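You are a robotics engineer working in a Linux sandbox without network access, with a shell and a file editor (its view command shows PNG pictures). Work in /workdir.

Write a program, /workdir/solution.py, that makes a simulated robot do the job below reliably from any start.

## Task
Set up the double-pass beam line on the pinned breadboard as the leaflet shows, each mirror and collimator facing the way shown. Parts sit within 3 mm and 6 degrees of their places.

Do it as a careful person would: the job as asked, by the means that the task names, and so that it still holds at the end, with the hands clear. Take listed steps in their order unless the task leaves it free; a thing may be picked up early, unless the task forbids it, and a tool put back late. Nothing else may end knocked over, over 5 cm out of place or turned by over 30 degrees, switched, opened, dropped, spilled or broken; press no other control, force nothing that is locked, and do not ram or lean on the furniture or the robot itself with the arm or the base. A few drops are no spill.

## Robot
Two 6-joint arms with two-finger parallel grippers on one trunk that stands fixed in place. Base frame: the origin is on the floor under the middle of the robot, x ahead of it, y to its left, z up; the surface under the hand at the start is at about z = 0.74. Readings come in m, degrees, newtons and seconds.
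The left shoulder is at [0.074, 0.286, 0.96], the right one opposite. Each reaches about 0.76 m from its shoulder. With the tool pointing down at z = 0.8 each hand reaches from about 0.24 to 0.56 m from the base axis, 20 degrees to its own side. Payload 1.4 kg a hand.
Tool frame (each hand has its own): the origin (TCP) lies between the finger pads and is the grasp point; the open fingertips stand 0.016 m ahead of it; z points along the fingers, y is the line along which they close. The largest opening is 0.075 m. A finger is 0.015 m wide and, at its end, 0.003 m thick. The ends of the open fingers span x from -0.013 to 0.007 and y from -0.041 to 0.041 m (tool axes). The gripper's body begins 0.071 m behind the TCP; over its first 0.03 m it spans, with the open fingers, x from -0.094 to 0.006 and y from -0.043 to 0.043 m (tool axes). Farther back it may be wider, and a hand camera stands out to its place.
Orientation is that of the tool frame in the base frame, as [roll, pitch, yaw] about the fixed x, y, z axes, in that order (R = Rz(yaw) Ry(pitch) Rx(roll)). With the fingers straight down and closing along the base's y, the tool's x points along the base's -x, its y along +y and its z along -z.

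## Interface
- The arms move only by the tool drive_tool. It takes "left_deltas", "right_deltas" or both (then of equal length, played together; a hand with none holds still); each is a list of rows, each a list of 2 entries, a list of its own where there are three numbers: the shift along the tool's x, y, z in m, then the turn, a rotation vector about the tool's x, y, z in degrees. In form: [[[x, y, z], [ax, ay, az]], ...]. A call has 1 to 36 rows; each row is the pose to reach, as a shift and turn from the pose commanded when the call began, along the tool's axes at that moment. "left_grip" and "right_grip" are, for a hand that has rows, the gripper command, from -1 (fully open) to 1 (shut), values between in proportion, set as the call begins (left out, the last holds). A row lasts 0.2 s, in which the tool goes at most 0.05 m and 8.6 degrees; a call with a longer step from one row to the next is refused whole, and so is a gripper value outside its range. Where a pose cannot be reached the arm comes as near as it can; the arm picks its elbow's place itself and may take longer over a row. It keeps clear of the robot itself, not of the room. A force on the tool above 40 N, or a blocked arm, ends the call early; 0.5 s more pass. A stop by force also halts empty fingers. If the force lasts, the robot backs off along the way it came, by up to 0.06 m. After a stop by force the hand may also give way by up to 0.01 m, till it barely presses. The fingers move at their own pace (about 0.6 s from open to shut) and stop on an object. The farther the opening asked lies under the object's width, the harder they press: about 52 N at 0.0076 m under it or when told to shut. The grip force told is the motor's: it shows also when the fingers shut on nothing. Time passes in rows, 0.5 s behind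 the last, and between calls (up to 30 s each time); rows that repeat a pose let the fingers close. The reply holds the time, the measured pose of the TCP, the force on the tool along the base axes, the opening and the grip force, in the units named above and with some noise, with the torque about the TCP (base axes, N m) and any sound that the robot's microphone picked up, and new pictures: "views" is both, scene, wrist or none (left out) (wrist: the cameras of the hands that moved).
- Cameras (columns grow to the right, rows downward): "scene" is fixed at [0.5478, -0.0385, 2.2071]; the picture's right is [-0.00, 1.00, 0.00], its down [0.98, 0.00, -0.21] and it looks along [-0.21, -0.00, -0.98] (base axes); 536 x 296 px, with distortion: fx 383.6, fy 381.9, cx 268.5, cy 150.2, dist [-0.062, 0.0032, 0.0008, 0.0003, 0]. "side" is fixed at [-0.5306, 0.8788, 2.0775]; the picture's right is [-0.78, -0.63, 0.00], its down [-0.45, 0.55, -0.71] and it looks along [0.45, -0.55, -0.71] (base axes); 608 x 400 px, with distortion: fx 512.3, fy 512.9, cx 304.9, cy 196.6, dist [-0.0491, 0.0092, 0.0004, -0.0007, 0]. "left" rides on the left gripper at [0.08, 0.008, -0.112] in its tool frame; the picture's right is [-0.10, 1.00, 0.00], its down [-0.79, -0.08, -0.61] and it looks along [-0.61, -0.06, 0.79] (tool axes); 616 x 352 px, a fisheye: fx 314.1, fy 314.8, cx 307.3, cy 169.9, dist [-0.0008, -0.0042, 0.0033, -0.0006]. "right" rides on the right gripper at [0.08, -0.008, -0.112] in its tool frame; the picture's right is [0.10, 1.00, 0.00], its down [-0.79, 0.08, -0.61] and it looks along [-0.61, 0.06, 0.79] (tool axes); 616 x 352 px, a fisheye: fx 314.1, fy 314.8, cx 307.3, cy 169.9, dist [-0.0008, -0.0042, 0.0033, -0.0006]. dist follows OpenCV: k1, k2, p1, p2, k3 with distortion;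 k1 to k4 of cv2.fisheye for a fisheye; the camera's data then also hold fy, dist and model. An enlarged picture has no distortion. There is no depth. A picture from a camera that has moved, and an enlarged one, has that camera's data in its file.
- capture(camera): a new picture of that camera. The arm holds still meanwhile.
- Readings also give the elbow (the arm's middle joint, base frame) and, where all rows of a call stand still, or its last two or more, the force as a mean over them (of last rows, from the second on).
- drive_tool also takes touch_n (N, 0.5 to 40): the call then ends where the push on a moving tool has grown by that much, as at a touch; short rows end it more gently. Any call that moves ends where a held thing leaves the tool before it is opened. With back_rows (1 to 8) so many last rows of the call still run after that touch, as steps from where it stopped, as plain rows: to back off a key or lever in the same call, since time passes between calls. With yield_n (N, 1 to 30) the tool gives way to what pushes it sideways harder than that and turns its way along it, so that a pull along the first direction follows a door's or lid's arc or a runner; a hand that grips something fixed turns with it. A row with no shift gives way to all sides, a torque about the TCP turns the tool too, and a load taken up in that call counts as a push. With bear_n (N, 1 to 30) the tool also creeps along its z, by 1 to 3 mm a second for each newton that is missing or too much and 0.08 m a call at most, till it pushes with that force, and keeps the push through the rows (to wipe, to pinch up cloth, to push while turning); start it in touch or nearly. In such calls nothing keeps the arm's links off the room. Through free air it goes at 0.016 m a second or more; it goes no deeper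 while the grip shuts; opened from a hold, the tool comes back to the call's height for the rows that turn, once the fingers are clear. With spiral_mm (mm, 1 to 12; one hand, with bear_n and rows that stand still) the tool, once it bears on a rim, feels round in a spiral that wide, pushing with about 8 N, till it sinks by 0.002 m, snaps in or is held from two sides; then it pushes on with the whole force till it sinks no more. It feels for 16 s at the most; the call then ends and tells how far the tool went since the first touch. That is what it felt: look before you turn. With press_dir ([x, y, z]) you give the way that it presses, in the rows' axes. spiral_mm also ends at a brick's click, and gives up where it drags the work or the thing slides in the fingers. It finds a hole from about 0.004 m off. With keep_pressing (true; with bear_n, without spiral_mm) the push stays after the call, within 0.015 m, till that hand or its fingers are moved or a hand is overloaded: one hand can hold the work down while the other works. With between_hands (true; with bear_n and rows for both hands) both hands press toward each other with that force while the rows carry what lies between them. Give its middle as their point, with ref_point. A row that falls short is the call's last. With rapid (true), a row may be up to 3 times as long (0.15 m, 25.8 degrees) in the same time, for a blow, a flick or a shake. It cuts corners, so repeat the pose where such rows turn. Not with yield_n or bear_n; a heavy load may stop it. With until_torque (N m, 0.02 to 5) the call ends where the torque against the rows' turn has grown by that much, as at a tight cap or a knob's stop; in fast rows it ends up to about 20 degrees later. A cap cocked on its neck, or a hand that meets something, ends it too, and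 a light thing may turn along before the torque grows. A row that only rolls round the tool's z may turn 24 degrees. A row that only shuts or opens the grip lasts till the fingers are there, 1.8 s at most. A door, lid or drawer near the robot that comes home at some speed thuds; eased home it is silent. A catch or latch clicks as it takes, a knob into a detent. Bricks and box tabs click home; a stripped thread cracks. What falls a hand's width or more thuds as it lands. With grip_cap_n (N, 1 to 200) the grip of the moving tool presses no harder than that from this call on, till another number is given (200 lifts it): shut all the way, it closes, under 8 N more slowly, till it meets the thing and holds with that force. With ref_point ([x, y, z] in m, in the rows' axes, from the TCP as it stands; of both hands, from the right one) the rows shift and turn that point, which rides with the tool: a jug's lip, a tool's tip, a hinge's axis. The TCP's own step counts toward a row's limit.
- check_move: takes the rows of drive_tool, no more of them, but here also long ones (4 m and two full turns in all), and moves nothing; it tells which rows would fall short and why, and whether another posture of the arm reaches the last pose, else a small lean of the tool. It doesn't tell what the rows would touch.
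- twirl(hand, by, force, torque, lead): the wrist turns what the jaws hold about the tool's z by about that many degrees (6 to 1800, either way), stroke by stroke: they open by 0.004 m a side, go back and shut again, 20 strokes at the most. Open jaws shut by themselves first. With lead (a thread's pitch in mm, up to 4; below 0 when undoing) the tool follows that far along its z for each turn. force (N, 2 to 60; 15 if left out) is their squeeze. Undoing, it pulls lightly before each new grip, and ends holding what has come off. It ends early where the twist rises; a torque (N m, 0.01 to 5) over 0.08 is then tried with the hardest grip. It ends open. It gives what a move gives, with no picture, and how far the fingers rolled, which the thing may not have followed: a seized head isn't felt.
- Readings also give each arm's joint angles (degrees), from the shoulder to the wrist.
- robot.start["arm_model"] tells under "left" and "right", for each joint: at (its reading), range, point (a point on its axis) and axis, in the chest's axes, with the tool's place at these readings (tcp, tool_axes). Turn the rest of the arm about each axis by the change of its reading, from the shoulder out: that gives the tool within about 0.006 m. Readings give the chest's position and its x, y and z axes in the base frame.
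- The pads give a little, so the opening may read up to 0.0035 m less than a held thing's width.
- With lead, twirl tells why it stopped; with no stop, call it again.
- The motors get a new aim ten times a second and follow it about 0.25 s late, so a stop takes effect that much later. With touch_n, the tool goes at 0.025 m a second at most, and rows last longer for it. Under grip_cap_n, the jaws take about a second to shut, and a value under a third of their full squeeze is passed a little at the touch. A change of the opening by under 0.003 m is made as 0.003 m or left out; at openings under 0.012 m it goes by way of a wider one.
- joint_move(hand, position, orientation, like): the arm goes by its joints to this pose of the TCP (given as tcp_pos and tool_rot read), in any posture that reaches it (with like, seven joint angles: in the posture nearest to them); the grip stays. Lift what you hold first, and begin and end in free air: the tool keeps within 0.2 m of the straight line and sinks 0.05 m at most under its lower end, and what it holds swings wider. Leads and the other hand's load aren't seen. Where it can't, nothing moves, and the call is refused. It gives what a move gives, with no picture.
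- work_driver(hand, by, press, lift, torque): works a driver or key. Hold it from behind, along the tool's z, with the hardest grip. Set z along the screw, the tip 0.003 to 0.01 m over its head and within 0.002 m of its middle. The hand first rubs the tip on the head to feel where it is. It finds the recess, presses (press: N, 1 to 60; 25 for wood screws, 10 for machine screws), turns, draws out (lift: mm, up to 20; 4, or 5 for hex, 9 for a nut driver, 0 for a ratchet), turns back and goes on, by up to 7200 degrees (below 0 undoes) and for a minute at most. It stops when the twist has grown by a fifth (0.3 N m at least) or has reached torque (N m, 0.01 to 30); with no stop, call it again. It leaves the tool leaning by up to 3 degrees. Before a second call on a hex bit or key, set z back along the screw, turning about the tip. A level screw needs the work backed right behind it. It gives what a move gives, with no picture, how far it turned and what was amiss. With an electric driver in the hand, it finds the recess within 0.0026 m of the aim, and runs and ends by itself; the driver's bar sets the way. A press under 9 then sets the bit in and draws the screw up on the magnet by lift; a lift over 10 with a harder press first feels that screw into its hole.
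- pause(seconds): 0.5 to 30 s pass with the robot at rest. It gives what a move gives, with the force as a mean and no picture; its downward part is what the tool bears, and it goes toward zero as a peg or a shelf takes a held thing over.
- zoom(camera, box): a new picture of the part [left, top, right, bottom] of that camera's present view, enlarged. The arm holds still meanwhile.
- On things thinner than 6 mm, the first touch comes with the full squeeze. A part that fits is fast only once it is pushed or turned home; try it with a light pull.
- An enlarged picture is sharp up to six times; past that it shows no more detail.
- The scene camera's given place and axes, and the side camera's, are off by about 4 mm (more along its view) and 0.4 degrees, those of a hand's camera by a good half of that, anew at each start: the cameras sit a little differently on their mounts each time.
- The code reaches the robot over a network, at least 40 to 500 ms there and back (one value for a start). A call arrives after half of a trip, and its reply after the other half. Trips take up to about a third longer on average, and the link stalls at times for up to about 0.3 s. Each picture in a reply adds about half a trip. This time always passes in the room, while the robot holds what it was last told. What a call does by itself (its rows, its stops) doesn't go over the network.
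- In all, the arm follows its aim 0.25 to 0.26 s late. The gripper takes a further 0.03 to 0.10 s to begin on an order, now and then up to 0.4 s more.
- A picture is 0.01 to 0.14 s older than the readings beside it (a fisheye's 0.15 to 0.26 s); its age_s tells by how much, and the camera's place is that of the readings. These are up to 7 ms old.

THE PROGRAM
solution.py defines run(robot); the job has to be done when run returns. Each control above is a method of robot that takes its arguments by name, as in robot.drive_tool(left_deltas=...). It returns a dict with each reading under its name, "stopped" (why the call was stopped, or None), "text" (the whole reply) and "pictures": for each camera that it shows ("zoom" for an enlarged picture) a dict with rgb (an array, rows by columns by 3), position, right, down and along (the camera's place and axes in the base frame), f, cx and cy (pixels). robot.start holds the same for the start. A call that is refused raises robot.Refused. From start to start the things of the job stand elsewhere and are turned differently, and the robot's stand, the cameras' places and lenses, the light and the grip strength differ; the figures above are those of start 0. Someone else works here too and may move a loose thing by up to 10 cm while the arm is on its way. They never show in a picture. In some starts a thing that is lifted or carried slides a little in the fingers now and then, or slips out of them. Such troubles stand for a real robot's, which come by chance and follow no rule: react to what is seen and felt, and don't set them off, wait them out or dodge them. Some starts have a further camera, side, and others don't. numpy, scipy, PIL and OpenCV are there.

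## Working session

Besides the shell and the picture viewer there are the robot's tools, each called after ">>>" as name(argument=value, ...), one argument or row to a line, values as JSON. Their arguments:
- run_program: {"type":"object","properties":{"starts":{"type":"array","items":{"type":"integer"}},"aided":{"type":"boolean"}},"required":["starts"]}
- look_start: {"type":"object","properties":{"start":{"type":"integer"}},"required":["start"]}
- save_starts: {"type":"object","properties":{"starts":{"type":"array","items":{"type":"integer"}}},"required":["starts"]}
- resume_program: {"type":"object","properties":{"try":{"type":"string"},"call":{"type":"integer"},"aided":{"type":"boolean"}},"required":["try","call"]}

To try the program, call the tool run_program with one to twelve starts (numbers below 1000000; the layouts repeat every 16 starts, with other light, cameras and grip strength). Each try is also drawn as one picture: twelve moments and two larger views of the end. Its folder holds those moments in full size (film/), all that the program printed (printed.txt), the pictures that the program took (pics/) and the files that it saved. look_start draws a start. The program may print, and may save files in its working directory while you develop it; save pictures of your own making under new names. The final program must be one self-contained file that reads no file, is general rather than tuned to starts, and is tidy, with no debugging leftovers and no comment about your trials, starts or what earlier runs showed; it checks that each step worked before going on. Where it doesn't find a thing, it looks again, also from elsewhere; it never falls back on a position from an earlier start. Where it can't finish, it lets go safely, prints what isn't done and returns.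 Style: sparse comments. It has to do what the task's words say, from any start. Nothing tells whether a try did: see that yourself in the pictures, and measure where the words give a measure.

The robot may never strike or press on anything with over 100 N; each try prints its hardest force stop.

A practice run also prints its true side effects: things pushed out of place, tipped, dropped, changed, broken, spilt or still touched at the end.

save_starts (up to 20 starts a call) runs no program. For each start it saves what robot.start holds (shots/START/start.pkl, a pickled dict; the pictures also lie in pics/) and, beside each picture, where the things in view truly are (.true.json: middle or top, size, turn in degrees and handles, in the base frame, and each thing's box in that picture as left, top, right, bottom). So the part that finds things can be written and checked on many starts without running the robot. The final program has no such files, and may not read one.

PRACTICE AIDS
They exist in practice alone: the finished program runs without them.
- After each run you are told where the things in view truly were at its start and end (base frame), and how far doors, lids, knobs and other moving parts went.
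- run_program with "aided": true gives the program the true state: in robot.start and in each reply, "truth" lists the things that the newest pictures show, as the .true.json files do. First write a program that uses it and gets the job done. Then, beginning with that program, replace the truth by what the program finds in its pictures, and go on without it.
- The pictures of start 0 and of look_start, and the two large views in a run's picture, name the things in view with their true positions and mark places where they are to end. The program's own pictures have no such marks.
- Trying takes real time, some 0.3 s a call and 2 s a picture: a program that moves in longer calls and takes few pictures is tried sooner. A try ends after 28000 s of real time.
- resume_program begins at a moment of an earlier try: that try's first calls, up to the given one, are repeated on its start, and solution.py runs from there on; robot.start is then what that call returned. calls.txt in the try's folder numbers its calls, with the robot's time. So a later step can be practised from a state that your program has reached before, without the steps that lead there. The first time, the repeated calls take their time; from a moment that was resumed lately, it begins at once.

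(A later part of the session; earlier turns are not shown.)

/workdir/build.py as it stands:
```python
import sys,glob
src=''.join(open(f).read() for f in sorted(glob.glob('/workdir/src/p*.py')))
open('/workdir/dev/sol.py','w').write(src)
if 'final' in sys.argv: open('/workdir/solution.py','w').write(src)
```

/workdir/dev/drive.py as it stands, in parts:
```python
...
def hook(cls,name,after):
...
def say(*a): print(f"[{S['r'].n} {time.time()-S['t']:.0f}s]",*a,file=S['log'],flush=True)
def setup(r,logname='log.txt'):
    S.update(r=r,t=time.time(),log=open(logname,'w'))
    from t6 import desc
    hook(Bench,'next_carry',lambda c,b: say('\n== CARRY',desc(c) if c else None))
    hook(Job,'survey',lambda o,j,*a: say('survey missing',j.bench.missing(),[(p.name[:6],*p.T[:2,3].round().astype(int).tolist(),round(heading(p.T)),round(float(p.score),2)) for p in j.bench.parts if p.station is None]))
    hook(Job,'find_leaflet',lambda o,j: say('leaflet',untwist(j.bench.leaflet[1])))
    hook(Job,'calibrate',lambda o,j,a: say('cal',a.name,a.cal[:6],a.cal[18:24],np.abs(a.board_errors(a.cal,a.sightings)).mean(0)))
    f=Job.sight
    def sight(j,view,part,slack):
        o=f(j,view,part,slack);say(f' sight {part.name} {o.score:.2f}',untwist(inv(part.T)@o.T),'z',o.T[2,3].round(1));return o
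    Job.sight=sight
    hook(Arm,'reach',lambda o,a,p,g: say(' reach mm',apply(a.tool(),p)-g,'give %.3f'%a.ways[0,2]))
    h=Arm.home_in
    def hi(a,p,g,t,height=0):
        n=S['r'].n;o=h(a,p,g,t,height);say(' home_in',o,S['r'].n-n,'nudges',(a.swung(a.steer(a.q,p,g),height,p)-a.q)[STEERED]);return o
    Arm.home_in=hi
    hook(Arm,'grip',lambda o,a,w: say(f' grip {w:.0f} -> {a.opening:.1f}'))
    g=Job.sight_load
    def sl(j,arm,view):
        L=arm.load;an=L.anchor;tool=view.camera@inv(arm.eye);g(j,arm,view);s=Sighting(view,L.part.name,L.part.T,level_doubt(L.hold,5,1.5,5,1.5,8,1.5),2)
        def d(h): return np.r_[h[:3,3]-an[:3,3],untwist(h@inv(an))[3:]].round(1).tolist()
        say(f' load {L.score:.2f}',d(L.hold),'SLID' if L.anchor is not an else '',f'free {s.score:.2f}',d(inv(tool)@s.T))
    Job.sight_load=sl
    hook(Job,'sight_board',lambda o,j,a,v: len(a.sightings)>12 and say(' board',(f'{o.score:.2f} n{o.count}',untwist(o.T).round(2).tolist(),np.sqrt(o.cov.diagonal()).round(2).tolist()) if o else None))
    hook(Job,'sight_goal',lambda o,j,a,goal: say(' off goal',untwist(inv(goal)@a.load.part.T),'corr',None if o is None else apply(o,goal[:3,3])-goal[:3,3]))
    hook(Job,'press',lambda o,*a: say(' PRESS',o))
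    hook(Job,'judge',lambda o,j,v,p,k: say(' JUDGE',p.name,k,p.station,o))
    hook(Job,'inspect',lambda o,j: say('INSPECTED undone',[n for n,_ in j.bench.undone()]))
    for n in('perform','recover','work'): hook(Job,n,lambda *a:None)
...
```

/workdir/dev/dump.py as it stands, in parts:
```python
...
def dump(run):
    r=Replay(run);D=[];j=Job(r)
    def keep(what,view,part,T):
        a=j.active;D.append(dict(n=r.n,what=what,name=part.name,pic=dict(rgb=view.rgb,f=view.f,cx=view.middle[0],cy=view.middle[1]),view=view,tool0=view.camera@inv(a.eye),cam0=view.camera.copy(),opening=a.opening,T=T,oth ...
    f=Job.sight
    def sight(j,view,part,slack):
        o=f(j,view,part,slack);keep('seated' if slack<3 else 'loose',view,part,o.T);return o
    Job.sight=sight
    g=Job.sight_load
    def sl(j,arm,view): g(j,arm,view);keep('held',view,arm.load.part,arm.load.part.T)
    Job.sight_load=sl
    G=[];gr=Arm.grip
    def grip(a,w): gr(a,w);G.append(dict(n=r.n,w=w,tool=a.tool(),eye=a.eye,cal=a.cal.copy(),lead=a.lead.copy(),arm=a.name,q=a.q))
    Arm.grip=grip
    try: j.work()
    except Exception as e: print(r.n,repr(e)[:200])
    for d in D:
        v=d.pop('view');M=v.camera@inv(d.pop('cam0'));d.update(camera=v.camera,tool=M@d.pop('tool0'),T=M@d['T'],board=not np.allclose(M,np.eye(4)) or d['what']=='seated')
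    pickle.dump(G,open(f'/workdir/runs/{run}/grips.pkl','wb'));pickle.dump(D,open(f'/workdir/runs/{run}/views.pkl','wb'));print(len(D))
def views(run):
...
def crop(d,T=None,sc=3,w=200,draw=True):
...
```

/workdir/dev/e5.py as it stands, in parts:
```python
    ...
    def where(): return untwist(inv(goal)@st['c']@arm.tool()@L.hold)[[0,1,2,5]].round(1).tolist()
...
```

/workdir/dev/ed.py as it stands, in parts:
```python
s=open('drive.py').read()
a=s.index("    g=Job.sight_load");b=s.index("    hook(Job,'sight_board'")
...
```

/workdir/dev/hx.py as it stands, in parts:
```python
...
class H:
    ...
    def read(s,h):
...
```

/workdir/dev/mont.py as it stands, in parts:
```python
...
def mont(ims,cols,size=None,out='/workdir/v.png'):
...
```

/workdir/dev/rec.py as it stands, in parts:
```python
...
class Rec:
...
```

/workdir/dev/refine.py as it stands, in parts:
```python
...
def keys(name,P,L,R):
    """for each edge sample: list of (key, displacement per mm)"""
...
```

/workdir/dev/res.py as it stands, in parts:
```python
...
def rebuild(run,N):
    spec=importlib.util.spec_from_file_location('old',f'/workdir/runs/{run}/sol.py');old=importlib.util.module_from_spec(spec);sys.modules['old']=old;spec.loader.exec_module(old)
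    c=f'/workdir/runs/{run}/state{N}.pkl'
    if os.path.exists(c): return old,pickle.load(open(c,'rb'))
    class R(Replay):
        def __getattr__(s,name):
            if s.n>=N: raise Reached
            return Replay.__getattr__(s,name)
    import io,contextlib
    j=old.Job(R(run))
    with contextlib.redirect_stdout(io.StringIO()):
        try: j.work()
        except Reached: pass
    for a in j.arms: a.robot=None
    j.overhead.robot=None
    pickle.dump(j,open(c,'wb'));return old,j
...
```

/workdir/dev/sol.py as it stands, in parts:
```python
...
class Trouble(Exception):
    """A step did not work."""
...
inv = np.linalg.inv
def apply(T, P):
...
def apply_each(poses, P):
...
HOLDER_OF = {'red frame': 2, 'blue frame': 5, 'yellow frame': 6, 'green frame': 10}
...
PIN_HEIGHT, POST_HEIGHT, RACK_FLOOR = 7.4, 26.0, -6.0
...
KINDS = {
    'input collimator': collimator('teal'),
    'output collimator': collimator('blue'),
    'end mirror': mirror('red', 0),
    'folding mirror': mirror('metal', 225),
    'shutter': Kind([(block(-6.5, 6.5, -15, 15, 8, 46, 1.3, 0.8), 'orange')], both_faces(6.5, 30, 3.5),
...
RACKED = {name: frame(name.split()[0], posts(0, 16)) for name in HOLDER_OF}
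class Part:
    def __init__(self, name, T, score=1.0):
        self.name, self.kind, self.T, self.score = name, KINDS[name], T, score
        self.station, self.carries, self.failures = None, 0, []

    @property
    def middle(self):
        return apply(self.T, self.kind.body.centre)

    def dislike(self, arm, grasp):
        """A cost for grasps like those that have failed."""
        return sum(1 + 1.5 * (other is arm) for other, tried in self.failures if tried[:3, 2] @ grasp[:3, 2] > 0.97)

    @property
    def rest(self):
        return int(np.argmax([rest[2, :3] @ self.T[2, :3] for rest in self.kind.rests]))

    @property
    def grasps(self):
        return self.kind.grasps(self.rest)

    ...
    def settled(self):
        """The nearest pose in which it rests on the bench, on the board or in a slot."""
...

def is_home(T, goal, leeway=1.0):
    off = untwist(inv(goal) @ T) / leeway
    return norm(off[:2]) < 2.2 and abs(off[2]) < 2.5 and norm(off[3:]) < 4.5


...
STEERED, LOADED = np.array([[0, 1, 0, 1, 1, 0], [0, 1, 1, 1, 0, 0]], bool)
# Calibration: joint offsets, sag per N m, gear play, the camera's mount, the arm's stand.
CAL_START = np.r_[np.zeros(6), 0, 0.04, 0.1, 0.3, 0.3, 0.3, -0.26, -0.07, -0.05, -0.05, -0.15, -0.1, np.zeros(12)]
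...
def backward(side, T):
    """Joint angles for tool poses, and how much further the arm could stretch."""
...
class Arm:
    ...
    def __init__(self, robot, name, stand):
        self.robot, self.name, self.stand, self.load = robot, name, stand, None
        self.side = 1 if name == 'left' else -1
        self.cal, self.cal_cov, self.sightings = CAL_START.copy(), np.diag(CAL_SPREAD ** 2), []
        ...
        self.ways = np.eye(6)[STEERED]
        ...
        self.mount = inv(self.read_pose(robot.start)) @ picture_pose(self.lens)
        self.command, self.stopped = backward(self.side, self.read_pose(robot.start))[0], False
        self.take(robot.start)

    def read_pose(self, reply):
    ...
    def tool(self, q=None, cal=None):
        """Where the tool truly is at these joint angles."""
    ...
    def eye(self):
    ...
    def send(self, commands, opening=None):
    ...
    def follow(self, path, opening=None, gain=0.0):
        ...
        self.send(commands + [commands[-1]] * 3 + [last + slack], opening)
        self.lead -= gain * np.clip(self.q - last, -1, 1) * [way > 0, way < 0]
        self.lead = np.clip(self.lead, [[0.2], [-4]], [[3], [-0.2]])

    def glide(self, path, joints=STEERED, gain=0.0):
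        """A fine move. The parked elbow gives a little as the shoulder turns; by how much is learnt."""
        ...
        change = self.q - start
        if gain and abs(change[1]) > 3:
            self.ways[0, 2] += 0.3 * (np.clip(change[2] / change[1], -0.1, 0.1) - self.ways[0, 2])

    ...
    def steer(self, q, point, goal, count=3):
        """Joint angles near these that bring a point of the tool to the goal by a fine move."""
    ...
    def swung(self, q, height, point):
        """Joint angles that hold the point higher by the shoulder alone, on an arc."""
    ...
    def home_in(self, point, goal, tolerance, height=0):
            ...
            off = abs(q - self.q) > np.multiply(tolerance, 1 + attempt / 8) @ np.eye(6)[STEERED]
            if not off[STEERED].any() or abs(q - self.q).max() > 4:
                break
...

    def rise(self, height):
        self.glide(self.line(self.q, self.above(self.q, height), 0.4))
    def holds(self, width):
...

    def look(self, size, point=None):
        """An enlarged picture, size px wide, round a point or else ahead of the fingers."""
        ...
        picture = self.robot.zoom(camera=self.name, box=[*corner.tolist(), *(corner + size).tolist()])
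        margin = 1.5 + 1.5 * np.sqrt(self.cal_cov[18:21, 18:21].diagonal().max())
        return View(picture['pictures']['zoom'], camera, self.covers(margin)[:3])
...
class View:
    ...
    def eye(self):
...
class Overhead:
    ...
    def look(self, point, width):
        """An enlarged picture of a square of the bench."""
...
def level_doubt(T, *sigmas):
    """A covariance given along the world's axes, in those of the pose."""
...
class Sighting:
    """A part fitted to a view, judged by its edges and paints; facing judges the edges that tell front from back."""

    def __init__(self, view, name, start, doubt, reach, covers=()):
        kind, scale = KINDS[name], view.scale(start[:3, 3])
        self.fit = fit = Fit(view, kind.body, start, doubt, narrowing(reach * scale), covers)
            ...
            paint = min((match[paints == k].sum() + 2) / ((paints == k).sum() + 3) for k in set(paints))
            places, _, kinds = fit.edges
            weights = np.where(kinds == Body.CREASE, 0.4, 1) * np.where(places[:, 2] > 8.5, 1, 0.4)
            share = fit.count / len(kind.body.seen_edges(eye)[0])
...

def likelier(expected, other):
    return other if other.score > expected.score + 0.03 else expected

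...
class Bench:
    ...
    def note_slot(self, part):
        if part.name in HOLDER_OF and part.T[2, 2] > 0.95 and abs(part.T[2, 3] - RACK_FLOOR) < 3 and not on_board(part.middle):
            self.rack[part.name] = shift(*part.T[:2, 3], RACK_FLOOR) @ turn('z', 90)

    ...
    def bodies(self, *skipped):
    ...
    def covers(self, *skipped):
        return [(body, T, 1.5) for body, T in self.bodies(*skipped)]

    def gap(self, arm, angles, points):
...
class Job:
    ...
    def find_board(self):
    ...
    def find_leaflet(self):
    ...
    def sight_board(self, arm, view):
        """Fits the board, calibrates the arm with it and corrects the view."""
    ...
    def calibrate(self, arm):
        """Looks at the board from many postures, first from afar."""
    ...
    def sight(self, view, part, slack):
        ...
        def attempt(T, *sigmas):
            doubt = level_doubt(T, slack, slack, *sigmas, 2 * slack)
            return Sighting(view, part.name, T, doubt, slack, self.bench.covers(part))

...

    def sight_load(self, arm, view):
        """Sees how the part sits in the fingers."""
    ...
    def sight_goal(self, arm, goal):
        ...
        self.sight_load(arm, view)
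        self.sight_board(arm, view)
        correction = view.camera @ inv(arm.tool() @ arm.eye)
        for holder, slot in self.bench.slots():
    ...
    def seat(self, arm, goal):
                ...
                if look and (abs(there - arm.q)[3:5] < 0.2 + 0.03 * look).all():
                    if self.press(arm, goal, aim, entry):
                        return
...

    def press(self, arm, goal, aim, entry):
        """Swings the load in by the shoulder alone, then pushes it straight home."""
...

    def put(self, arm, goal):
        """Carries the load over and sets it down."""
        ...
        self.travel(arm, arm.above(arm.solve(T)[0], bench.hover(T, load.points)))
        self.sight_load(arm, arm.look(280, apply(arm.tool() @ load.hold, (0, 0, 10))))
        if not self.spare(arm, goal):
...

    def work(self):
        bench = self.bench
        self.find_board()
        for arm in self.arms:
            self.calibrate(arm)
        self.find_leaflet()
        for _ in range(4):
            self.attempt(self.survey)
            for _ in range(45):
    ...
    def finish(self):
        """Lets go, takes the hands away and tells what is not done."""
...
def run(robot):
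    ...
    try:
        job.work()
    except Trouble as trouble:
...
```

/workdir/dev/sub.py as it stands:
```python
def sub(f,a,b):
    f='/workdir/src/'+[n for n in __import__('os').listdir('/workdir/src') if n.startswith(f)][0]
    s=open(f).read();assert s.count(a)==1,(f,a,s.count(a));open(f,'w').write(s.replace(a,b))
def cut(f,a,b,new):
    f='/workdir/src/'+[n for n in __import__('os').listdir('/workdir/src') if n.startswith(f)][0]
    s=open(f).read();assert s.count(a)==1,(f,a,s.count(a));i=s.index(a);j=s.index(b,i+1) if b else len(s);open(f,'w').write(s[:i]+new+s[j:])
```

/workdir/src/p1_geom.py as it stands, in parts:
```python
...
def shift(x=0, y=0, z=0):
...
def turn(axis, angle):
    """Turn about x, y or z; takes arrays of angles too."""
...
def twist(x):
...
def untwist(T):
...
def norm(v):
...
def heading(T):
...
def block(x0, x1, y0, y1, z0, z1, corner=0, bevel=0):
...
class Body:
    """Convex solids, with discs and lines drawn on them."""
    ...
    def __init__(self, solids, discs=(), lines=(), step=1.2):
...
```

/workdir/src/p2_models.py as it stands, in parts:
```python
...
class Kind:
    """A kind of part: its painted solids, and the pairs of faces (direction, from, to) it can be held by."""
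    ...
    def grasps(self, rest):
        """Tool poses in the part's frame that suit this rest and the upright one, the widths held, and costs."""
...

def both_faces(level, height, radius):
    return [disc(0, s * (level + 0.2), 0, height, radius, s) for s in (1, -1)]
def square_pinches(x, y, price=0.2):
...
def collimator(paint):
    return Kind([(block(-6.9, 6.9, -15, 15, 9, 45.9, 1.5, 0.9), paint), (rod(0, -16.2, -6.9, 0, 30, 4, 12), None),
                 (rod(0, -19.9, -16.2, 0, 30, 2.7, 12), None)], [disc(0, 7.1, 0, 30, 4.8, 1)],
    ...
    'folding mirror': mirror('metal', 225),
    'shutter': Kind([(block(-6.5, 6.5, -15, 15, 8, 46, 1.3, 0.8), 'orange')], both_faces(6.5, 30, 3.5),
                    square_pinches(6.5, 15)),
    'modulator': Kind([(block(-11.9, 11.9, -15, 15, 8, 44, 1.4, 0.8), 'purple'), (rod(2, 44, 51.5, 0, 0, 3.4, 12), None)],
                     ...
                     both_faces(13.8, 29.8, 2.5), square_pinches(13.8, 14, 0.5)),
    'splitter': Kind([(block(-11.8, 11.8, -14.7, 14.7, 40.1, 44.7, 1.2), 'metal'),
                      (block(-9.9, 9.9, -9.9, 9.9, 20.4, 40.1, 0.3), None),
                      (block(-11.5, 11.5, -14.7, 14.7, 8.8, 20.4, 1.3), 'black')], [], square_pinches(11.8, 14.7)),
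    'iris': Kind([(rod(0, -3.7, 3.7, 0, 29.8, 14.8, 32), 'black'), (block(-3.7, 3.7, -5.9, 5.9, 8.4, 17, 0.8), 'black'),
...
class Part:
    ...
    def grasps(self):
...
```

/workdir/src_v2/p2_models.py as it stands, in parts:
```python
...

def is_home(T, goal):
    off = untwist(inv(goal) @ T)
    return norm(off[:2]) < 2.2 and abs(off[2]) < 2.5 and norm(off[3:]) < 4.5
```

```bash
cd /workdir/dev && export OMP_NUM_THREADS=1 OPENBLAS_NUM_THREADS=1 && python3 - <<'E'
from sub import *
sub('p2',"""Kind([(block(-6.5, 6.5, -15, 15, 8, 46, 1.3, 0.8), 'orange')], both_faces(6.5, 30, 3.5),
                    square_pinches(6.5, 15)),""","Kind([(block(*HOUSING), 'orange')], both_faces(6.9, 30, 3.5), square_pinches(6.9, 15)),")
sub('p2',"block(-6.9, 6.9, -15, 15, 9, 45.9, 1.5, 0.9)","block(*HOUSING)")
sub('p2',"def both_faces(","HOUSING = (-6.9, 6.9, -15, 15, 9.3, 45.9, 1.5, 0.9)\n\n\ndef both_faces(")
sub('p2',"block(-11.8, 11.8, -14.7, 14.7, 40.1, 44.7, 1.2)","block(-11.8, 11.8, -14.5, 14.5, 40.1, 44.9, 1.2)")
sub('p2',"block(-11.5, 11.5, -14.7, 14.7, 8.8, 20.4, 1.3)","block(-11.7, 11.7, -14.5, 14.5, 8.8, 20.4, 1.3)")
sub('p2',"square_pinches(11.8, 14.7)","square_pinches(11.8, 14.5)")
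sub('p4b',"""    def __init__(self, view, name, start, doubt, reach, covers=()):
        kind, scale = KINDS[name], view.scale(start[:3, 3])""","""    def __init__(self, view, name, start, doubt, reach, covers=(), kinds=KINDS):
        kind, scale = kinds[name], view.scale(start[:3, 3])""")
sub('p4b',"""            places, _, kinds = fit.edges
            weights = np.where(kinds == Body.CREASE""","""            places, _, sorts = fit.edges
            weights = np.where(sorts == Body.CREASE""")
E
cd .. && python3 build.py && cd dev && cat > t29.py <<'E'
from dump import *
from mont import mont
ims=[]
for run in('020_start44','020_start35','020_start37','020_start40'):
    D=[d for d in views(run) if 'frame' in d['name']];G=pickle.load(open(f'../runs/{run}/grips.pkl','rb'));out=[];A=None
    for i,d in enumerate(D):
        v=d['view'];name=d['name']
        if d['what']=='loose':
            T=shift(*d['T'][:2,3],RACK_FLOOR)@turn('z',heading(d['T']))
            s=Sighting(v,name,T,level_doubt(T,4,4,.6,.2,.2,8),4,d['covers'],RACKED);s2=Sighting(v,name,s.T,level_doubt(T,4,4,3,2,2,8),4,d['covers'],RACKED);P=likelier(s,s2).T
            print(run,d['n'],name,'rack %.2f %.2f'%(s.score,s2.score),s.T[:3,3],s2.T[:3,3]);A=None;n0=d['n']
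        elif d['what']=='held':
            if A is None:
                g=next(g for g in G if g['n']>n0 and g['w']==0);h=inv(g['tool'])@P
                gr=KINDS[name].grasps(0)[0];k=np.argmin([norm(untwist(h@x)) for x in gr]);A=twist(untwist(h@gr[k])*(1,0,1,0,1,0))@inv(gr[k]);cnt=0
            cnt+=1
            if cnt>9: continue
            v.hand=[(b,t,.4) for b,t,_ in v.hand];tool=d['tool']
            s=Sighting(v,name,tool@A,level_doubt(A,.7,.7,.7,.5,.25,.4),3,d['covers'])
            best=None
            for x,z,an in product((0,-6,6),(0,-5,5,10),(0,-12,12,-25,25)):
                o=Sighting(v,name,tool@shift(x,0,z)@turn('y',an)@A,level_doubt(A,5,1.5,5,1.5,8,1.5),3,d['covers'])
                if not best or o.score>best.score: best=o
            f=lambda T:np.r_[untwist(inv(tool@A)@T)].round(1).tolist()
            print('  ',d['n'],'z%.0f'%(tool@A)[2,3],'%.2f n%d'%(s.score,s.fit.count),f(s.T),'free %.2f'%best.score,f(best.T))
            if cnt in(1,3,5,8): ims.append(crop(d,s.T,2,150))
mont(ims[:16],4)
E
python3 t29.py; cat o1.txt
```

```text
020_start44 509 red frame rack 0.83 0.84 [  29.58 -313.38   -6.55] [  29.9  -313.36   -7.  ]
020_start44 512 red frame rack 0.85 0.86 [  29.83 -314.11   -6.75] [  30.11 -314.09   -7.11]
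   520 z82 0.96 n124 [0.4, 0.2, 0.1, -0.1, -0.0, -0.0] free 0.95 [0.4, 0.5, -0.5, -0.8, -0.1, -0.3]
   523 z38 0.94 n124 [0.4, 0.0, 0.1, -0.1, -0.0, -0.0] free 0.95 [0.5, 0.0, -0.1, -0.6, -0.1, -0.3]
   527 z46 0.94 n124 [0.4, 0.1, 0.0, -0.1, -0.0, -0.0] free 0.93 [0.0, 3.8, -1.8, 0.7, 0.2, 0.1]
   531 z45 0.77 n124 [0.4, 0.2, 0.0, -0.1, -0.0, -0.0] free 0.90 [0.6, -2.0, -1.1, -14.4, -1.1, -0.0]
   535 z38 0.68 n125 [0.2, 0.1, 0.1, -0.1, 0.3, 0.0] free 0.88 [0.3, -2.2, -0.7, -13.9, -0.3, 0.0]
   538 z39 0.67 n125 [0.3, 0.3, -0.2, -0.1, 0.2, 0.0] free 0.90 [0.3, -1.3, -2.1, -15.2, -0.6, -0.0]
   540 z27 0.69 n76 [0.2, 0.3, 0.2, -0.0, 0.2, 0.0] free 0.85 [-0.0, 3.2, 0.0, 4.6, 0.6, 0.1]
   544 z38 0.60 n125 [0.1, 0.1, 0.2, -0.1, 0.4, 0.0] free 0.77 [-0.1, 6.2, 11.0, 11.2, 0.6, 0.2]
   546 z39 0.69 n123 [0.2, 0.3, 0.1, -0.1, 0.3, 0.0] free 0.91 [0.3, -1.0, -2.1, -14.9, -0.5, -0.0]
020_start35 727 red frame rack 0.79 0.80 [  31.06 -313.3    -6.24] [  31.29 -313.29   -6.5 ]
020_start35 730 red frame rack 0.84 0.84 [  31.08 -313.44   -6.1 ] [  31.1  -313.43   -6.12]
   738 z71 0.88 n115 [-0.1, 0.4, -0.3, -0.0, -0.0, -0.1] free 0.95 [-0.1, -0.1, -2.9, -11.2, -0.9, -0.1]
   741 z42 0.90 n115 [0.0, 0.0, 0.2, -0.1, -0.2, -0.1] free 0.93 [-0.5, 4.5, -2.0, 1.9, 0.3, -0.1]
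   745 z41 0.94 n115 [-0.2, -0.1, 0.3, -0.1, 0.1, -0.0] free 0.93 [-0.3, 0.5, -1.9, -4.7, -0.1, -0.1]
   750 z45 0.83 n116 [-0.3, -0.4, 0.5, -0.1, 0.4, 0.0] free 0.85 [-0.2, -5.0, 0.0, -11.8, 0.2, -0.1]
   752 z33 0.70 n103 [-0.1, 0.1, 0.3, -0.0, -0.2, -0.0] free 0.85 [0.3, -8.2, 8.7, -6.9, -0.6, 0.2]
   756 z42 0.91 n115 [-0.0, 0.0, 0.2, -0.1, -0.1, -0.1] free 0.93 [-0.5, 4.4, -2.1, 1.6, 0.2, -0.1]
   760 z46 0.80 n116 [-0.3, -0.2, 0.1, -0.0, 0.4, -0.0] free 0.87 [-0.4, -0.8, 0.7, -0.5, 0.8, -0.2]
   764 z39 0.58 n115 [-0.3, -0.2, 0.4, -0.1, 0.3, -0.0] free 0.79 [-0.3, -7.5, 0.6, -17.4, 0.5, -0.1]
   768 z37 0.61 n116 [-0.2, 0.1, -0.3, -0.0, 0.0, -0.0] free 0.88 [-0.2, -0.4, -2.9, -11.1, -0.4, -0.2]
020_start37 855 red frame rack 0.81 0.81 [  29.05 -314.65   -6.24] [  29.29 -314.65   -6.52]
020_start37 858 red frame rack 0.86 0.86 [  30.19 -315.35   -6.63] [  30.35 -315.34   -6.76]
   864 z80 0.94 n128 [0.3, 0.2, 0.1, -0.0, -0.1, -0.0] free 0.94 [0.3, 0.2, 0.1, -0.1, -0.2, -0.1]
   867 z39 0.87 n130 [0.1, -0.2, 0.1, -0.0, 0.3, 0.1] free 0.91 [-0.5, 8.6, 0.7, 16.0, 0.8, 0.9]
   870 z39 0.89 n130 [0.2, -0.1, 0.1, -0.0, 0.1, 0.1] free 0.94 [-0.1, 1.3, 0.0, 0.3, 0.3, 1.1]
   872 z33 0.93 n125 [0.3, 0.2, 0.2, -0.0, -0.1, 0.0] free 0.93 [0.3, 0.1, 0.3, -0.0, -0.2, -0.1]
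   876 z41 0.89 n129 [0.2, -0.1, 0.1, -0.0, 0.1, 0.1] free 0.91 [0.2, -0.4, 0.3, -0.1, 0.3, -0.1]
   879 z41 0.90 n129 [0.2, -0.1, 0.0, -0.0, 0.0, 0.0] free 0.93 [0.2, 0.9, 0.1, 0.0, 0.1, -0.1]
   881 z41 0.89 n129 [0.2, -0.1, 0.1, -0.0, 0.1, 0.1] free 0.92 [0.2, 0.9, 0.1, 0.1, 0.2, -0.2]
   885 z48 0.89 n127 [0.3, 0.4, 0.2, -0.0, 0.0, 0.0] free 0.94 [0.3, 0.9, 0.1, 0.1, -0.0, -0.1]
   893 z38 0.90 n129 [0.1, 0.3, 0.2, -0.0, 0.3, 0.1] free 0.92 [0.1, 0.5, 0.1, 0.1, 0.5, -0.1]
020_start40 614 red frame rack 0.82 0.82 [  29.55 -314.33   -5.68] [  29.32 -314.33   -5.39]
020_start40 617 red frame rack 0.86 0.86 [  29.73 -314.12   -5.8 ] [  29.65 -314.13   -5.71]
   623 z75 0.94 n124 [0.8, -0.3, 0.2, -0.0, -0.1, 0.1] free 0.94 [0.8, -0.6, 0.4, 0.1, -0.1, 0.2]
   626 z38 0.91 n123 [0.8, -0.4, 0.3, -0.0, -0.1, 0.1] free 0.93 [0.8, -0.6, 0.3, -0.1, -0.1, 0.3]
   631 z41 0.87 n125 [0.7, -0.5, 0.2, -0.1, 0.1, 0.2] free 0.90 [0.7, -0.6, 0.3, -0.2, -0.0, 0.4]
   636 z68 0.95 n123 [0.8, -0.2, 0.1, -0.0, -0.0, 0.1] free 0.98 [0.7, -0.3, 0.2, -0.1, -0.0, 0.2]
   639 z42 0.90 n124 [0.7, -0.4, 0.2, -0.0, 0.0, 0.1] free 0.90 [0.9, -0.6, 0.4, -0.1, -0.5, 0.3]
   640 z42 0.89 n124 [0.7, -0.4, 0.2, -0.0, 0.1, 0.1] free 0.90 [1.3, -11.0, 4.4, -27.1, -1.4, 0.6]
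   645 z71 0.95 n123 [0.8, -0.2, 0.2, -0.0, -0.0, 0.1] free 0.97 [0.7, -0.3, 0.2, -0.1, -0.1, 0.2]
   648 z42 0.88 n124 [0.7, -0.4, 0.2, -0.0, 0.2, 0.2] free 0.89 [1.4, -10.8, 4.4, -26.1, -1.6, 0.6]
   654 z35 0.81 n123 [0.7, -0.3, 0.2, -0.0, 0.0, 0.1] free 0.83 [0.7, -0.6, 0.5, 0.1, -0.0, 0.4]
0 [458. -60.] 20 carries 42 s iris>None l c2.8 tilt45/45 w7 room12/66; modulato>None r c1.5 tilt0/0 w24 room44/33; end mirr>None l c2.0 tilt10/10 w28 room78/78 LEFT []
1 [508.  40.] 19 carries 24 s input co>None r c2.1 tilt35/35 w30 room23/26; end mirr>None l c2.0 tilt10/10 w28 room47/70 LEFT []
2 [558. -10.] 28 carries 24 s input co>None l c2.3 tilt40/40 w30 room14/64; modulato>None r c2.9 tilt30/30 w30 room62/46; modulato>None r c2.5 tilt10/10 w24 room70/71; modulato>None r c2.5 tilt10/10 w24 room71/71; modulato>None r c2.5 tilt10/10 w24 room71/71; modulato>None r c2.5 tilt10/10 w24 room71/71; modulato>None r c2.5 tilt10/10 w24 room71/71; modulato>None r c2.5 tilt10/10 w24 room71/71; modulato>None r c2.5 tilt10/10 w24 room71/71; modulato>None r c2.5 tilt10/10 w24 room71/71; modulato>None r c2.5 tilt10/10 w24 room71/71; end mirr>None l c3.6 tilt10/10 w28 room83/30 LEFT [('modulator', [373.0, -320.0], 158)]
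3 [ 458. -110.] 17 carries 29 s  LEFT []
```

View /workdir/v.png

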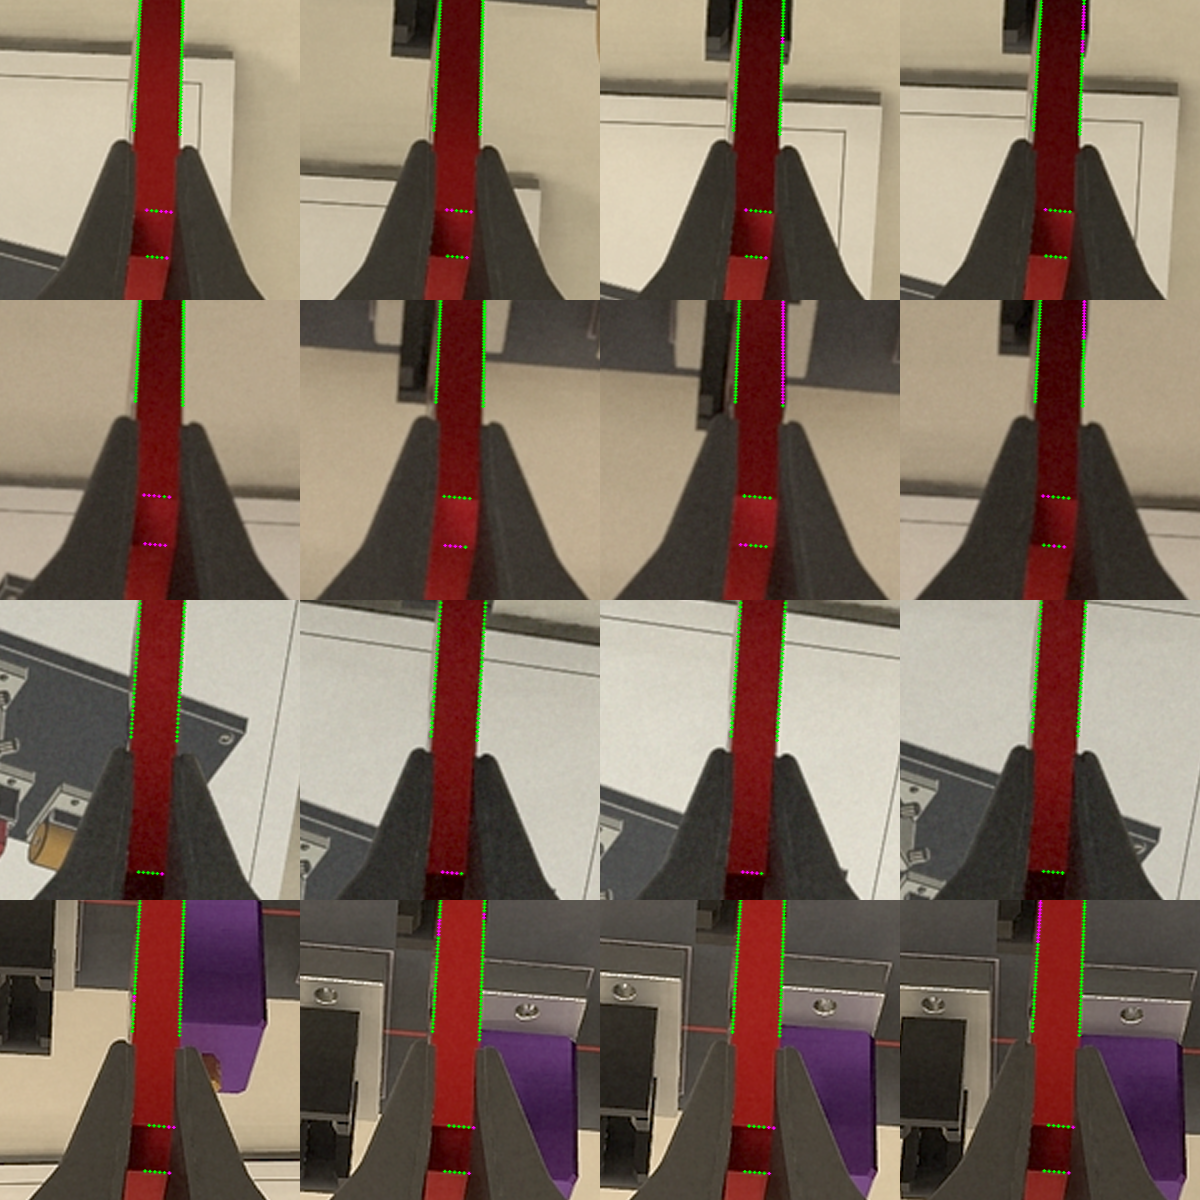

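```bash
cd /workdir/dev && export OMP_NUM_THREADS=1 OPENBLAS_NUM_THREADS=1 && python3 - <<'E'
from sub import *
sub('p3',"# Calibration: joint","# How far the steered joints give under a load, per N and per mm that a degree moves it.\nCOMPLIANCE = np.array([0, 0.041, 0, 0.18, 0.18, 0])\n# Calibration: joint")
sub('p3',"self.command, self.stopped = backward(self.side, self.read_pose(robot.start))[0], False","self.command, self.stopped, self.blocked = backward(self.side, self.read_pose(robot.start))[0], False, False")
sub('p3',"""        self.lead -= gain * np.clip(self.q - last, -1, 1) * [way > 0, way < 0]
        self.lead = np.clip(self.lead, [[0.2], [-4]], [[3], [-0.2]])
""","""        self.blocked = abs(self.q - last).max() > 1.8
        if not self.blocked:
            self.lead -= gain * np.clip(self.q - last, -1, 1) * [way > 0, way < 0]
            self.lead = np.clip(self.lead, [[0.2], [-4]], [[3], [-0.2]])
""")
sub('p3',"if gain and abs(change[1]) > 3:","if gain and abs(change[1]) > 3 and not self.blocked:")
sub('p3',"if not off[STEERED].any() or abs(q - self.q).max() > 4:","if not off[STEERED].any() or self.blocked or abs(q - self.q).max() > 4:")
sub('p3',"    def rise(self, height):",'''    def shake(self, point, goal, force):
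        """Takes a point to a goal and pushes it down. The wrist circles meanwhile, which undoes its friction."""
        q = self.steer(self.q, point, goal)
        here, *moved = apply_each(self.tool(np.vstack([q, q + np.eye(6)])), np.array([point]))[:, 0, 2]
        change = np.where(STEERED, q - self.q, 0) + force * COMPLIANCE * (here - moved)
        start = self.eased()
        start[1], start[5] = self.q[1] + self.lead[0, 1], self.q[5]
        k = np.arange(1, 27)[:, None]
        circles = np.hstack([0 * k] * 3 + [1.8 * np.cos(k * np.pi / 3), 1.8 * np.sin(k * np.pi / 3), 1.5 * np.sin(k * np.pi / 4)])
        self.send(start + change * np.minimum(k / 13, 1) + circles * np.clip(np.minimum(k / 2, (25 - k) / 3), 0, 1))

    def eased(self):
        """A command under which the steered joints rest where they are, pushing on nothing."""
        return np.where(STEERED, self.q + self.lead.mean(0), self.command)

    def rise(self, height):''')
sub('p3',"def look(self, size, point=None):","def look(self, size, point=None, margin=1.5):")
sub('p3',"        margin = 1.5 + 1.5 * np.sqrt(self.cal_cov[18:21, 18:21].diagonal().max())","        margin += 1.5 * np.sqrt(self.cal_cov[18:21, 18:21].diagonal().max())")
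sub('p5',"        return [(body, T, 1.5) for body, T in self.bodies(*skipped)]","""        return [(body, T, 1.5) for body, T in self.bodies(*skipped)
                if not any(norm(T[:3, 3] - part.T[:3, 3]) < 4 for part in skipped)]""")
sub('p2',"""    @property
    def grasps(self):
        return self.kind.grasps(self.rest)
""","""    @property
    def grasps(self):
        return self.kind.grasps(self.rest)

    @property
    def racked(self):
        return self.name in HOLDER_OF and self.T[2, 2] > 0.95 and abs(self.settled[2, 3] - RACK_FLOOR) < 1
""")
cut('p5',"        if part.name in HOLDER_OF and part.T[2, 2] > 0.95","            self.rack[","        if part.racked:\n")
sub('p7',"return Sighting(view, part.name, T, doubt, slack, self.bench.covers(part))","return Sighting(view, part.name, T, doubt, slack, self.bench.covers(part), RACKED if part.racked else KINDS)")
cut('p7',"    def sight_load(self, arm, view):","        self.sight_board(arm, view)\n        correction",'''    def sight_load(self, arm):
        """Sees how the load sits in the fingers, and returns the view."""
        load, part, tool = arm.load, arm.load.part, arm.tool()
        if not arm.holds(load.width):
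            raise Trouble(f'the {part.name} has slipped')
        # A frame shows only its edge between the fingers, and its tilt cannot be told from that.
        thin = part.name in HOLDER_OF
        view, covers = arm.look(280, apply(tool @ load.hold, (0, 0, 10)), 0 if thin else 1.5), self.bench.covers(part)
        doubt = level_doubt(load.anchor, 0.7, 0.7, 0.7, 0.5, 0.25, 0.4)
        best = firm = Sighting(view, part.name, tool @ load.anchor, doubt, 3, covers)
        moved = norm(apply(inv(tool @ load.anchor), firm.T[:3, 3])) > 2.2
        if not thin and (moved or firm.score < load.score - 0.1):
            doubt = level_doubt(load.hold, 5, 1.5, 5, 1.5, 8, 1.5)
            for x, z, angle in sorted(product((0, -6, 6), (0, -5, 5, 10), (0, -12, 12, -25, 25)), key=norm):
                start = tool @ shift(x, 0, z) @ turn('y', angle) @ load.hold
                best = likelier(best, Sighting(view, part.name, start, doubt, 3, covers), 0.05)
                if best.score > load.score - 0.04:
                    break
        if best.score > 0.45:
            load.hold, load.score = inv(tool) @ best.T, max(best.score, 0.6)
            if moved or best is not firm:
                load.anchor = load.hold
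        part.T = tool @ load.hold
        return view

    def sight_goal(self, arm, goal):
        """Looks at the load and the board; tells by what the arm's pose has to be corrected."""
        part, view = arm.load.part, self.sight_load(arm)
''')
sub('p4b',"""def likelier(expected, other):
    return other if other.score > expected.score + 0.03 else expected""","""def likelier(expected, other, lead=0.03):
    return other if other.score > expected.score + lead else expected""")
cut('p7',"    def press(self","    def put(self",'''    def press(self, arm, goal, mouth, entry):
        """Swings the load into the mouth by the shoulder alone, then shakes it home."""
        def depth():
            return mouth[2] - apply(arm.tool(), foot)[2]

        foot = arm.load.foot
        arm.glide(np.linspace(arm.q, arm.swung(arm.q, depth() - 7, foot), 13)[1:])
        for _ in range(3):
            if (before := depth()) > entry - 1:
                break
            arm.shake(foot, mouth - (0, 0, entry if before > 6 else before), 6)
            if depth() < max(before + 2, 4):
                break
        arm.send([arm.eased()] * 2)
        self.sight_goal(arm, goal)
        off = untwist(inv(goal) @ arm.load.part.T)
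        return norm(off[:2]) < 3 and off[2] < entry / 2 and norm(off[3:]) < 6

''')
sub('p7',"self.press(arm, goal, aim, entry)","self.press(arm, goal, aim[:3, 3], entry)")
sub('p7',"self.sight_load(arm, arm.look(280, apply(arm.tool() @ load.hold, (0, 0, 10))))","self.sight_load(arm)")
cut('p2',"def is_home(",None,'''def is_home(T, goal):
    off = untwist(inv(goal) @ T)
    return norm(off[:2]) < 2.2 and abs(off[2]) < 2.5 and norm(off[3:]) < 4.5


''')
sub('p7',"""    def work(self):
        bench = self.bench
        self.find_board()
        for arm in self.arms:
            self.calibrate(arm)
        self.find_leaflet()
        for _ in range(4):
""","""    def prepare(self):
        self.find_board()
        for arm in self.arms:
            self.calibrate(arm)
        self.find_leaflet()

    def work(self):
        bench = self.bench
        for _ in range(4):
""")
sub('p7',"        job.work()","        job.prepare()\n        job.work()")
s=open('drive.py').read()
i=s.index("    g=Job.sight_load");k=s.index("    Job.sight_load=sl")
s=s[:i]+'''    g=Job.sight_load
    def sl(j,arm):
        L=arm.load;an=L.anchor;h=L.hold;v=g(j,arm)
        def d(h): return np.r_[h[:3,3]-an[:3,3],untwist(h@inv(an))[3:]].round(1).tolist()
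        say(f' load {L.score:.2f}',d(L.hold),'SLID' if L.anchor is not an else '','UNSEEN' if L.hold is h else '');return v
'''+s[k:]
s=s.replace("    hook(Job,'press'","    hook(Arm,'shake',lambda o,a,p,g,f: say(' shake',apply(a.tool(),p)-g))\n    hook(Job,'press'")
s+='''
def resume(robot,run,N,survey=False):
    """goes on from between two carries of an earlier run, with the present code"""
    import subprocess
    c=f'/workdir/runs/{run}/state{N}.pkl'
    if not os.path.exists(c): subprocess.run(['python3','/workdir/dev/res.py',run,str(N)],cwd='/workdir/dev')
    sys.modules['old']=sol;j=pickle.load(open(c,'rb'));r=Rec(robot);setup(r);open('sol.py','w').write(open(sol.__file__).read());open('from.txt','w').write(c)
    for a in j.arms: a.robot=r;a.blocked=False
    j.overhead.robot=r
    for p in j.bench.parts: p.kind=KINDS[p.name]
    f=j.survey
    def once(*a): j.survey=f
    if not survey: j.survey=once
    try:
        try: j.work()
        except Trouble as e: print(e)
        j.finish()
    except Exception: say(traceback.format_exc());print('CRASH',traceback.format_exc()[-300:])
    say('end; robot time',round(r.t))
'''
open('drive.py','w').write(s)
s=open('res.py').read().replace("try: j.work()","try: getattr(j,'prepare',int)();j.work()");open('res.py','w').write(s)
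s=open('dump.py').read().replace("try: j.work()","try: j.prepare();j.work()").replace("def sl(j,arm,view): g(j,arm,view);keep('held',view,arm.load.part,arm.load.part.T)","def sl(j,arm): view=g(j,arm);keep('held',view,arm.load.part,arm.load.part.T);return view");open('dump.py','w').write(s)
E
cd .. && python3 build.py; cut -c1-400 dev/o1.txt | tail -n +5; for r in 44 37 40; do grep -B3 "CARRY red" runs/020_start$r/log.txt | cut -c1-140| head -4; grep "CARRY red" runs/020_start$r/log.txt; done
```

```text
4 [508. -60.] 17 carries 20 s  LEFT []
5 [558. -60.] 22 carries 17 s holder>None l c3.8 tilt55/55 w14 room23/37 skew30; input co>None l c2.3 tilt35/35 w30 room30/51; splitter>None r c3.1 tilt5/5 w24 room64/54; iris>None l c1.8 tilt15/15 w7 room33/90; end mirr>None l c3.5 tilt10/10 w28 room69/60 LEFT []
6 [608. -60.] 20 carries 10 s isolator>None l c4.9 tilt55/55 w28 room15/39 skew-15; end mirr>None l c5.2 tilt10/10 w28 room68/31; shutter>None l c1.4 tilt15/15 w13 room35/49; red fram>13 r c4.4 tilt50/50 w6 room95/11 LEFT []
7 [ 458. -110.] 17 carries 25 s  LEFT []
[506 1055s]  sight folding mirror 0.63 [-0.67  0.58  0.02 -0.09  0.15 -0.13] z 0.0
[506 1055s]  JUDGE folding mirror 9 9 True
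[506 1060s] 
== CARRY red fram>13 r c0.4 tilt20/20 w6 room97/31
== CARRY red fram>13 r c0.4 tilt20/20 w6 room97/31
[852 1958s]  sight holder 0.83 [ 1.21  0.12  0.16 -0.07 -0.12  0.22] z 0.2
[852 1958s]  JUDGE holder 10 10 True
[852 1962s] 
== CARRY red fram>13 r c1.4 tilt40/40 w6 room99/25
== CARRY red fram>13 r c1.4 tilt40/40 w6 room99/25
[611 1216s]  sight folding mirror 0.64 [ 0.63 -0.75  0.06 -0.02  0.06 -0.09] z 0.1
[611 1216s]  JUDGE folding mirror 9 9 True
[611 1221s] 
== CARRY red fram>None r c1.7 tilt25/25 w6 room81/37
== CARRY red fram>None r c1.7 tilt25/25 w6 room81/37
```

```bash
cd /workdir/dev && export OMP_NUM_THREADS=1 OPENBLAS_NUM_THREADS=1 && sed -n '505,508p' ../runs/020_start44/calls.txt | cut -c1-150; sed -n '852,853p' ../runs/020_start37/calls.txt | cut -c1-100;  sed -n '611,612p' ../runs/020_start40/calls.txt | cut -c1-100; (time python3 res.py 020_start44 506) 2>&1 | tail -4; cut -c1-400 o1.txt | tail -n +9
```

```text
505 1180.2 s drive_tool
506 1180.3 s zoom
507 1193.0 s drive_tool
508 1193.8 s joint_move
852 2007.3 s zoom
853 2016.2 s drive_tool
611 1362.4 s zoom
612 1372.0 s drive_tool

real	1m15.911s
user	1m14.780s
sys	0m0.409s
8 [558.  40.] 21 carries 15 s output c>None r c3.4 tilt55/55 w30 room15/37; input co>None l c1.2 tilt10/10 w14 room67/33; end mirr>None l c4.1 tilt10/10 w28 room53/89; red fram>None r c1.7 tilt25/25 w6 room73/31 LEFT []
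9 [558. -60.] 21 carries 11 s input co>None l c5.2 tilt60/60 w30 room18/30; modulato>None r c3.0 tilt35/35 w30 room13/59; holder>None l c2.0 tilt10/10 w14 room71/55; end mirr>None l c3.6 tilt10/10 w28 room68/40 LEFT []
10 [408.  40.] 19 carries 35 s isolator>None r c2.5 tilt20/20 w28 room59/45; end mirr>None l c2.1 tilt5/5 w28 room35/66 LEFT []
11 [508.  90.] 19 carries 32 s end mirr>None l c2.7 tilt10/10 w28 room90/61; red fram>None r c1.4 tilt25/25 w6 room99/33 LEFT []
```

```bash
cd /workdir/dev && export OMP_NUM_THREADS=1 OPENBLAS_NUM_THREADS=1 && ls ../runs/020_start44/*.pkl; python3 res.py 020_start40 611; python3 res.py 020_start37 852; cut -c1-400 o1.txt | tail -n +13; cat > ../solution.py <<'E'
import sys; sys.path.insert(0,'/workdir/dev')
import drive
def run(robot):
    t=robot.start['clock']
    drive.resume(robot,*min([(1180,'020_start44',506),(2007,'020_start37',852),(1362,'020_start40',611)],key=lambda x:abs(x[0]-t))[1:])
E
python3 - <<'E'
import pickle,sys
from rec import *
f=open('/workdir/runs/022_start37/calls.pkl','rb');print(pickle.load(f).keys())
E
```

```text
../runs/020_start44/calls.pkl
../runs/020_start44/grips.pkl
../runs/020_start44/moves.pkl
../runs/020_start44/state506.pkl
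../runs/020_start44/views.pkl
right None [40.35 53.26 58.42 37.99 87.77 -3.7 ]
right None [26.48 56.34 50.72 62.18 93.61 24.34]
12 [458. -60.] 17 carries 30 s  LEFT []
13 [ 508. -110.] 18 carries 24 s end mirr>None l c1.9 tilt10/10 w28 room74/80 LEFT []
14 [ 458. -110.] 18 carries 27 s end mirr>None l c1.9 tilt10/10 w28 room87/82 LEFT []
15 [508. -10.] 18 carries 21 s input co>None l c2.8 tilt45/45 w14 room13/40 skew-15 LEFT []
dict_keys(['stopped', 'text', 'clock', 'left_tcp_pos', 'left_tool_rot', 'left_contact_force', 'left_wrist_torque', 'left_width', 'left_grasp_force', 'left_joint angles', 'left_elbow', 'right_tcp_pos', 'right_tool_rot', 'right_contact_force', 'right_wrist_torque', 'right_width', 'right_grasp_force', 'right_joint angles', 'right_elbow', 'chest position', 'chest axes', '1.83 times; it has an f, cx and cy of its own', 'pictures', 'arm_model'])
```

>>> resume_program(
  try="020_start44",
  call=506,
)

```text
start 44: the program ran to its end; ended at 1683 s after 204 calls; force stops 0; side effects: none; picture: runs/023_start44/film.png
truly, at the start (base frame, m): input collimator middle [0.598, 0.168, 0.763], turned -19.0 degrees; isolator middle [0.295, 0.003, 0.762], turned 146.0 degrees; splitter block middle [0.447, 0.282, 0.762], turned -89.0 degrees; modulator middle [0.289, -0.209, 0.766], turned 11.0 degrees; iris mount middle [0.227, 0.143, 0.767], turned 154.0 degrees; end mirror middle [0.324, 0.104, 0.763], turned -94.0 degrees; folding mirror middle [0.245, -0.282, 0.763], turned 105.0 degrees; shutter block middle [0.353, 0.325, 0.763], turned 78.0 degrees; output collimator middle [0.561, -0.315, 0.763], turned 119.0 degrees; slotted holder middle [0.388, 0.187, 0.757], turned -175.0 degrees; slotted holder middle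 [0.274, 0.262, 0.757], turned -55.0 degrees; slotted holder middle [0.458, 0.2, 0.757], turned -26.0 degrees; slotted holder middle [0.326, -0.297, 0.757], turned -11.0 degrees; half-wave plate middle [0.489, -0.374, 0.77], turned -90.0 degrees; framed lens middle [0.489, -0.326, 0.77], turned -90.0 degrees; quarter-wave plate middle [0.417, -0.326, 0.77], turned -90.0 degrees
truly, at the end (base frame, m): input collimator middle [0.501, 0.112, 0.775], turned -90.0 degrees; isolator middle [0.501, 0.066, 0.774], turned -90.0 degrees; splitter block middle [0.501, -0.018, 0.774], turned -91.0 degrees; modulator middle [0.501, -0.06, 0.778], turned -90.0 degrees; iris mount middle [0.501, -0.186, 0.779], turned -90.0 degrees; end mirror middle [0.501, -0.23, 0.775], turned -90.0 degrees; folding mirror middle [0.415, -0.014, 0.775], turned -90.0 degrees; shutter block middle [0.415, -0.144, 0.775], turned 90.0 degrees; output collimator middle [0.415, -0.232, 0.775], turned 90.0 degrees; slotted holder middle [0.501, -0.144, 0.769], turned 90.0 degrees; slotted holder middle [0.415, -0.081, 0.769], turned -90.0 degrees; slotted holder middle [0.501, 0.024, 0.769], turned -90.0 degrees; slotted holder middle [0.501, -0.102, 0.769], turned 90.0 degrees; half-wave plate middle [0.501, 0.024, 0.784], turned -90.0 degrees; framed lens middle [0.5, -0.102, 0.784], turned -90.0 degrees; quarter-wave plate middle [0.501, -0.144, 0.784], turned -90.0 degrees
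```

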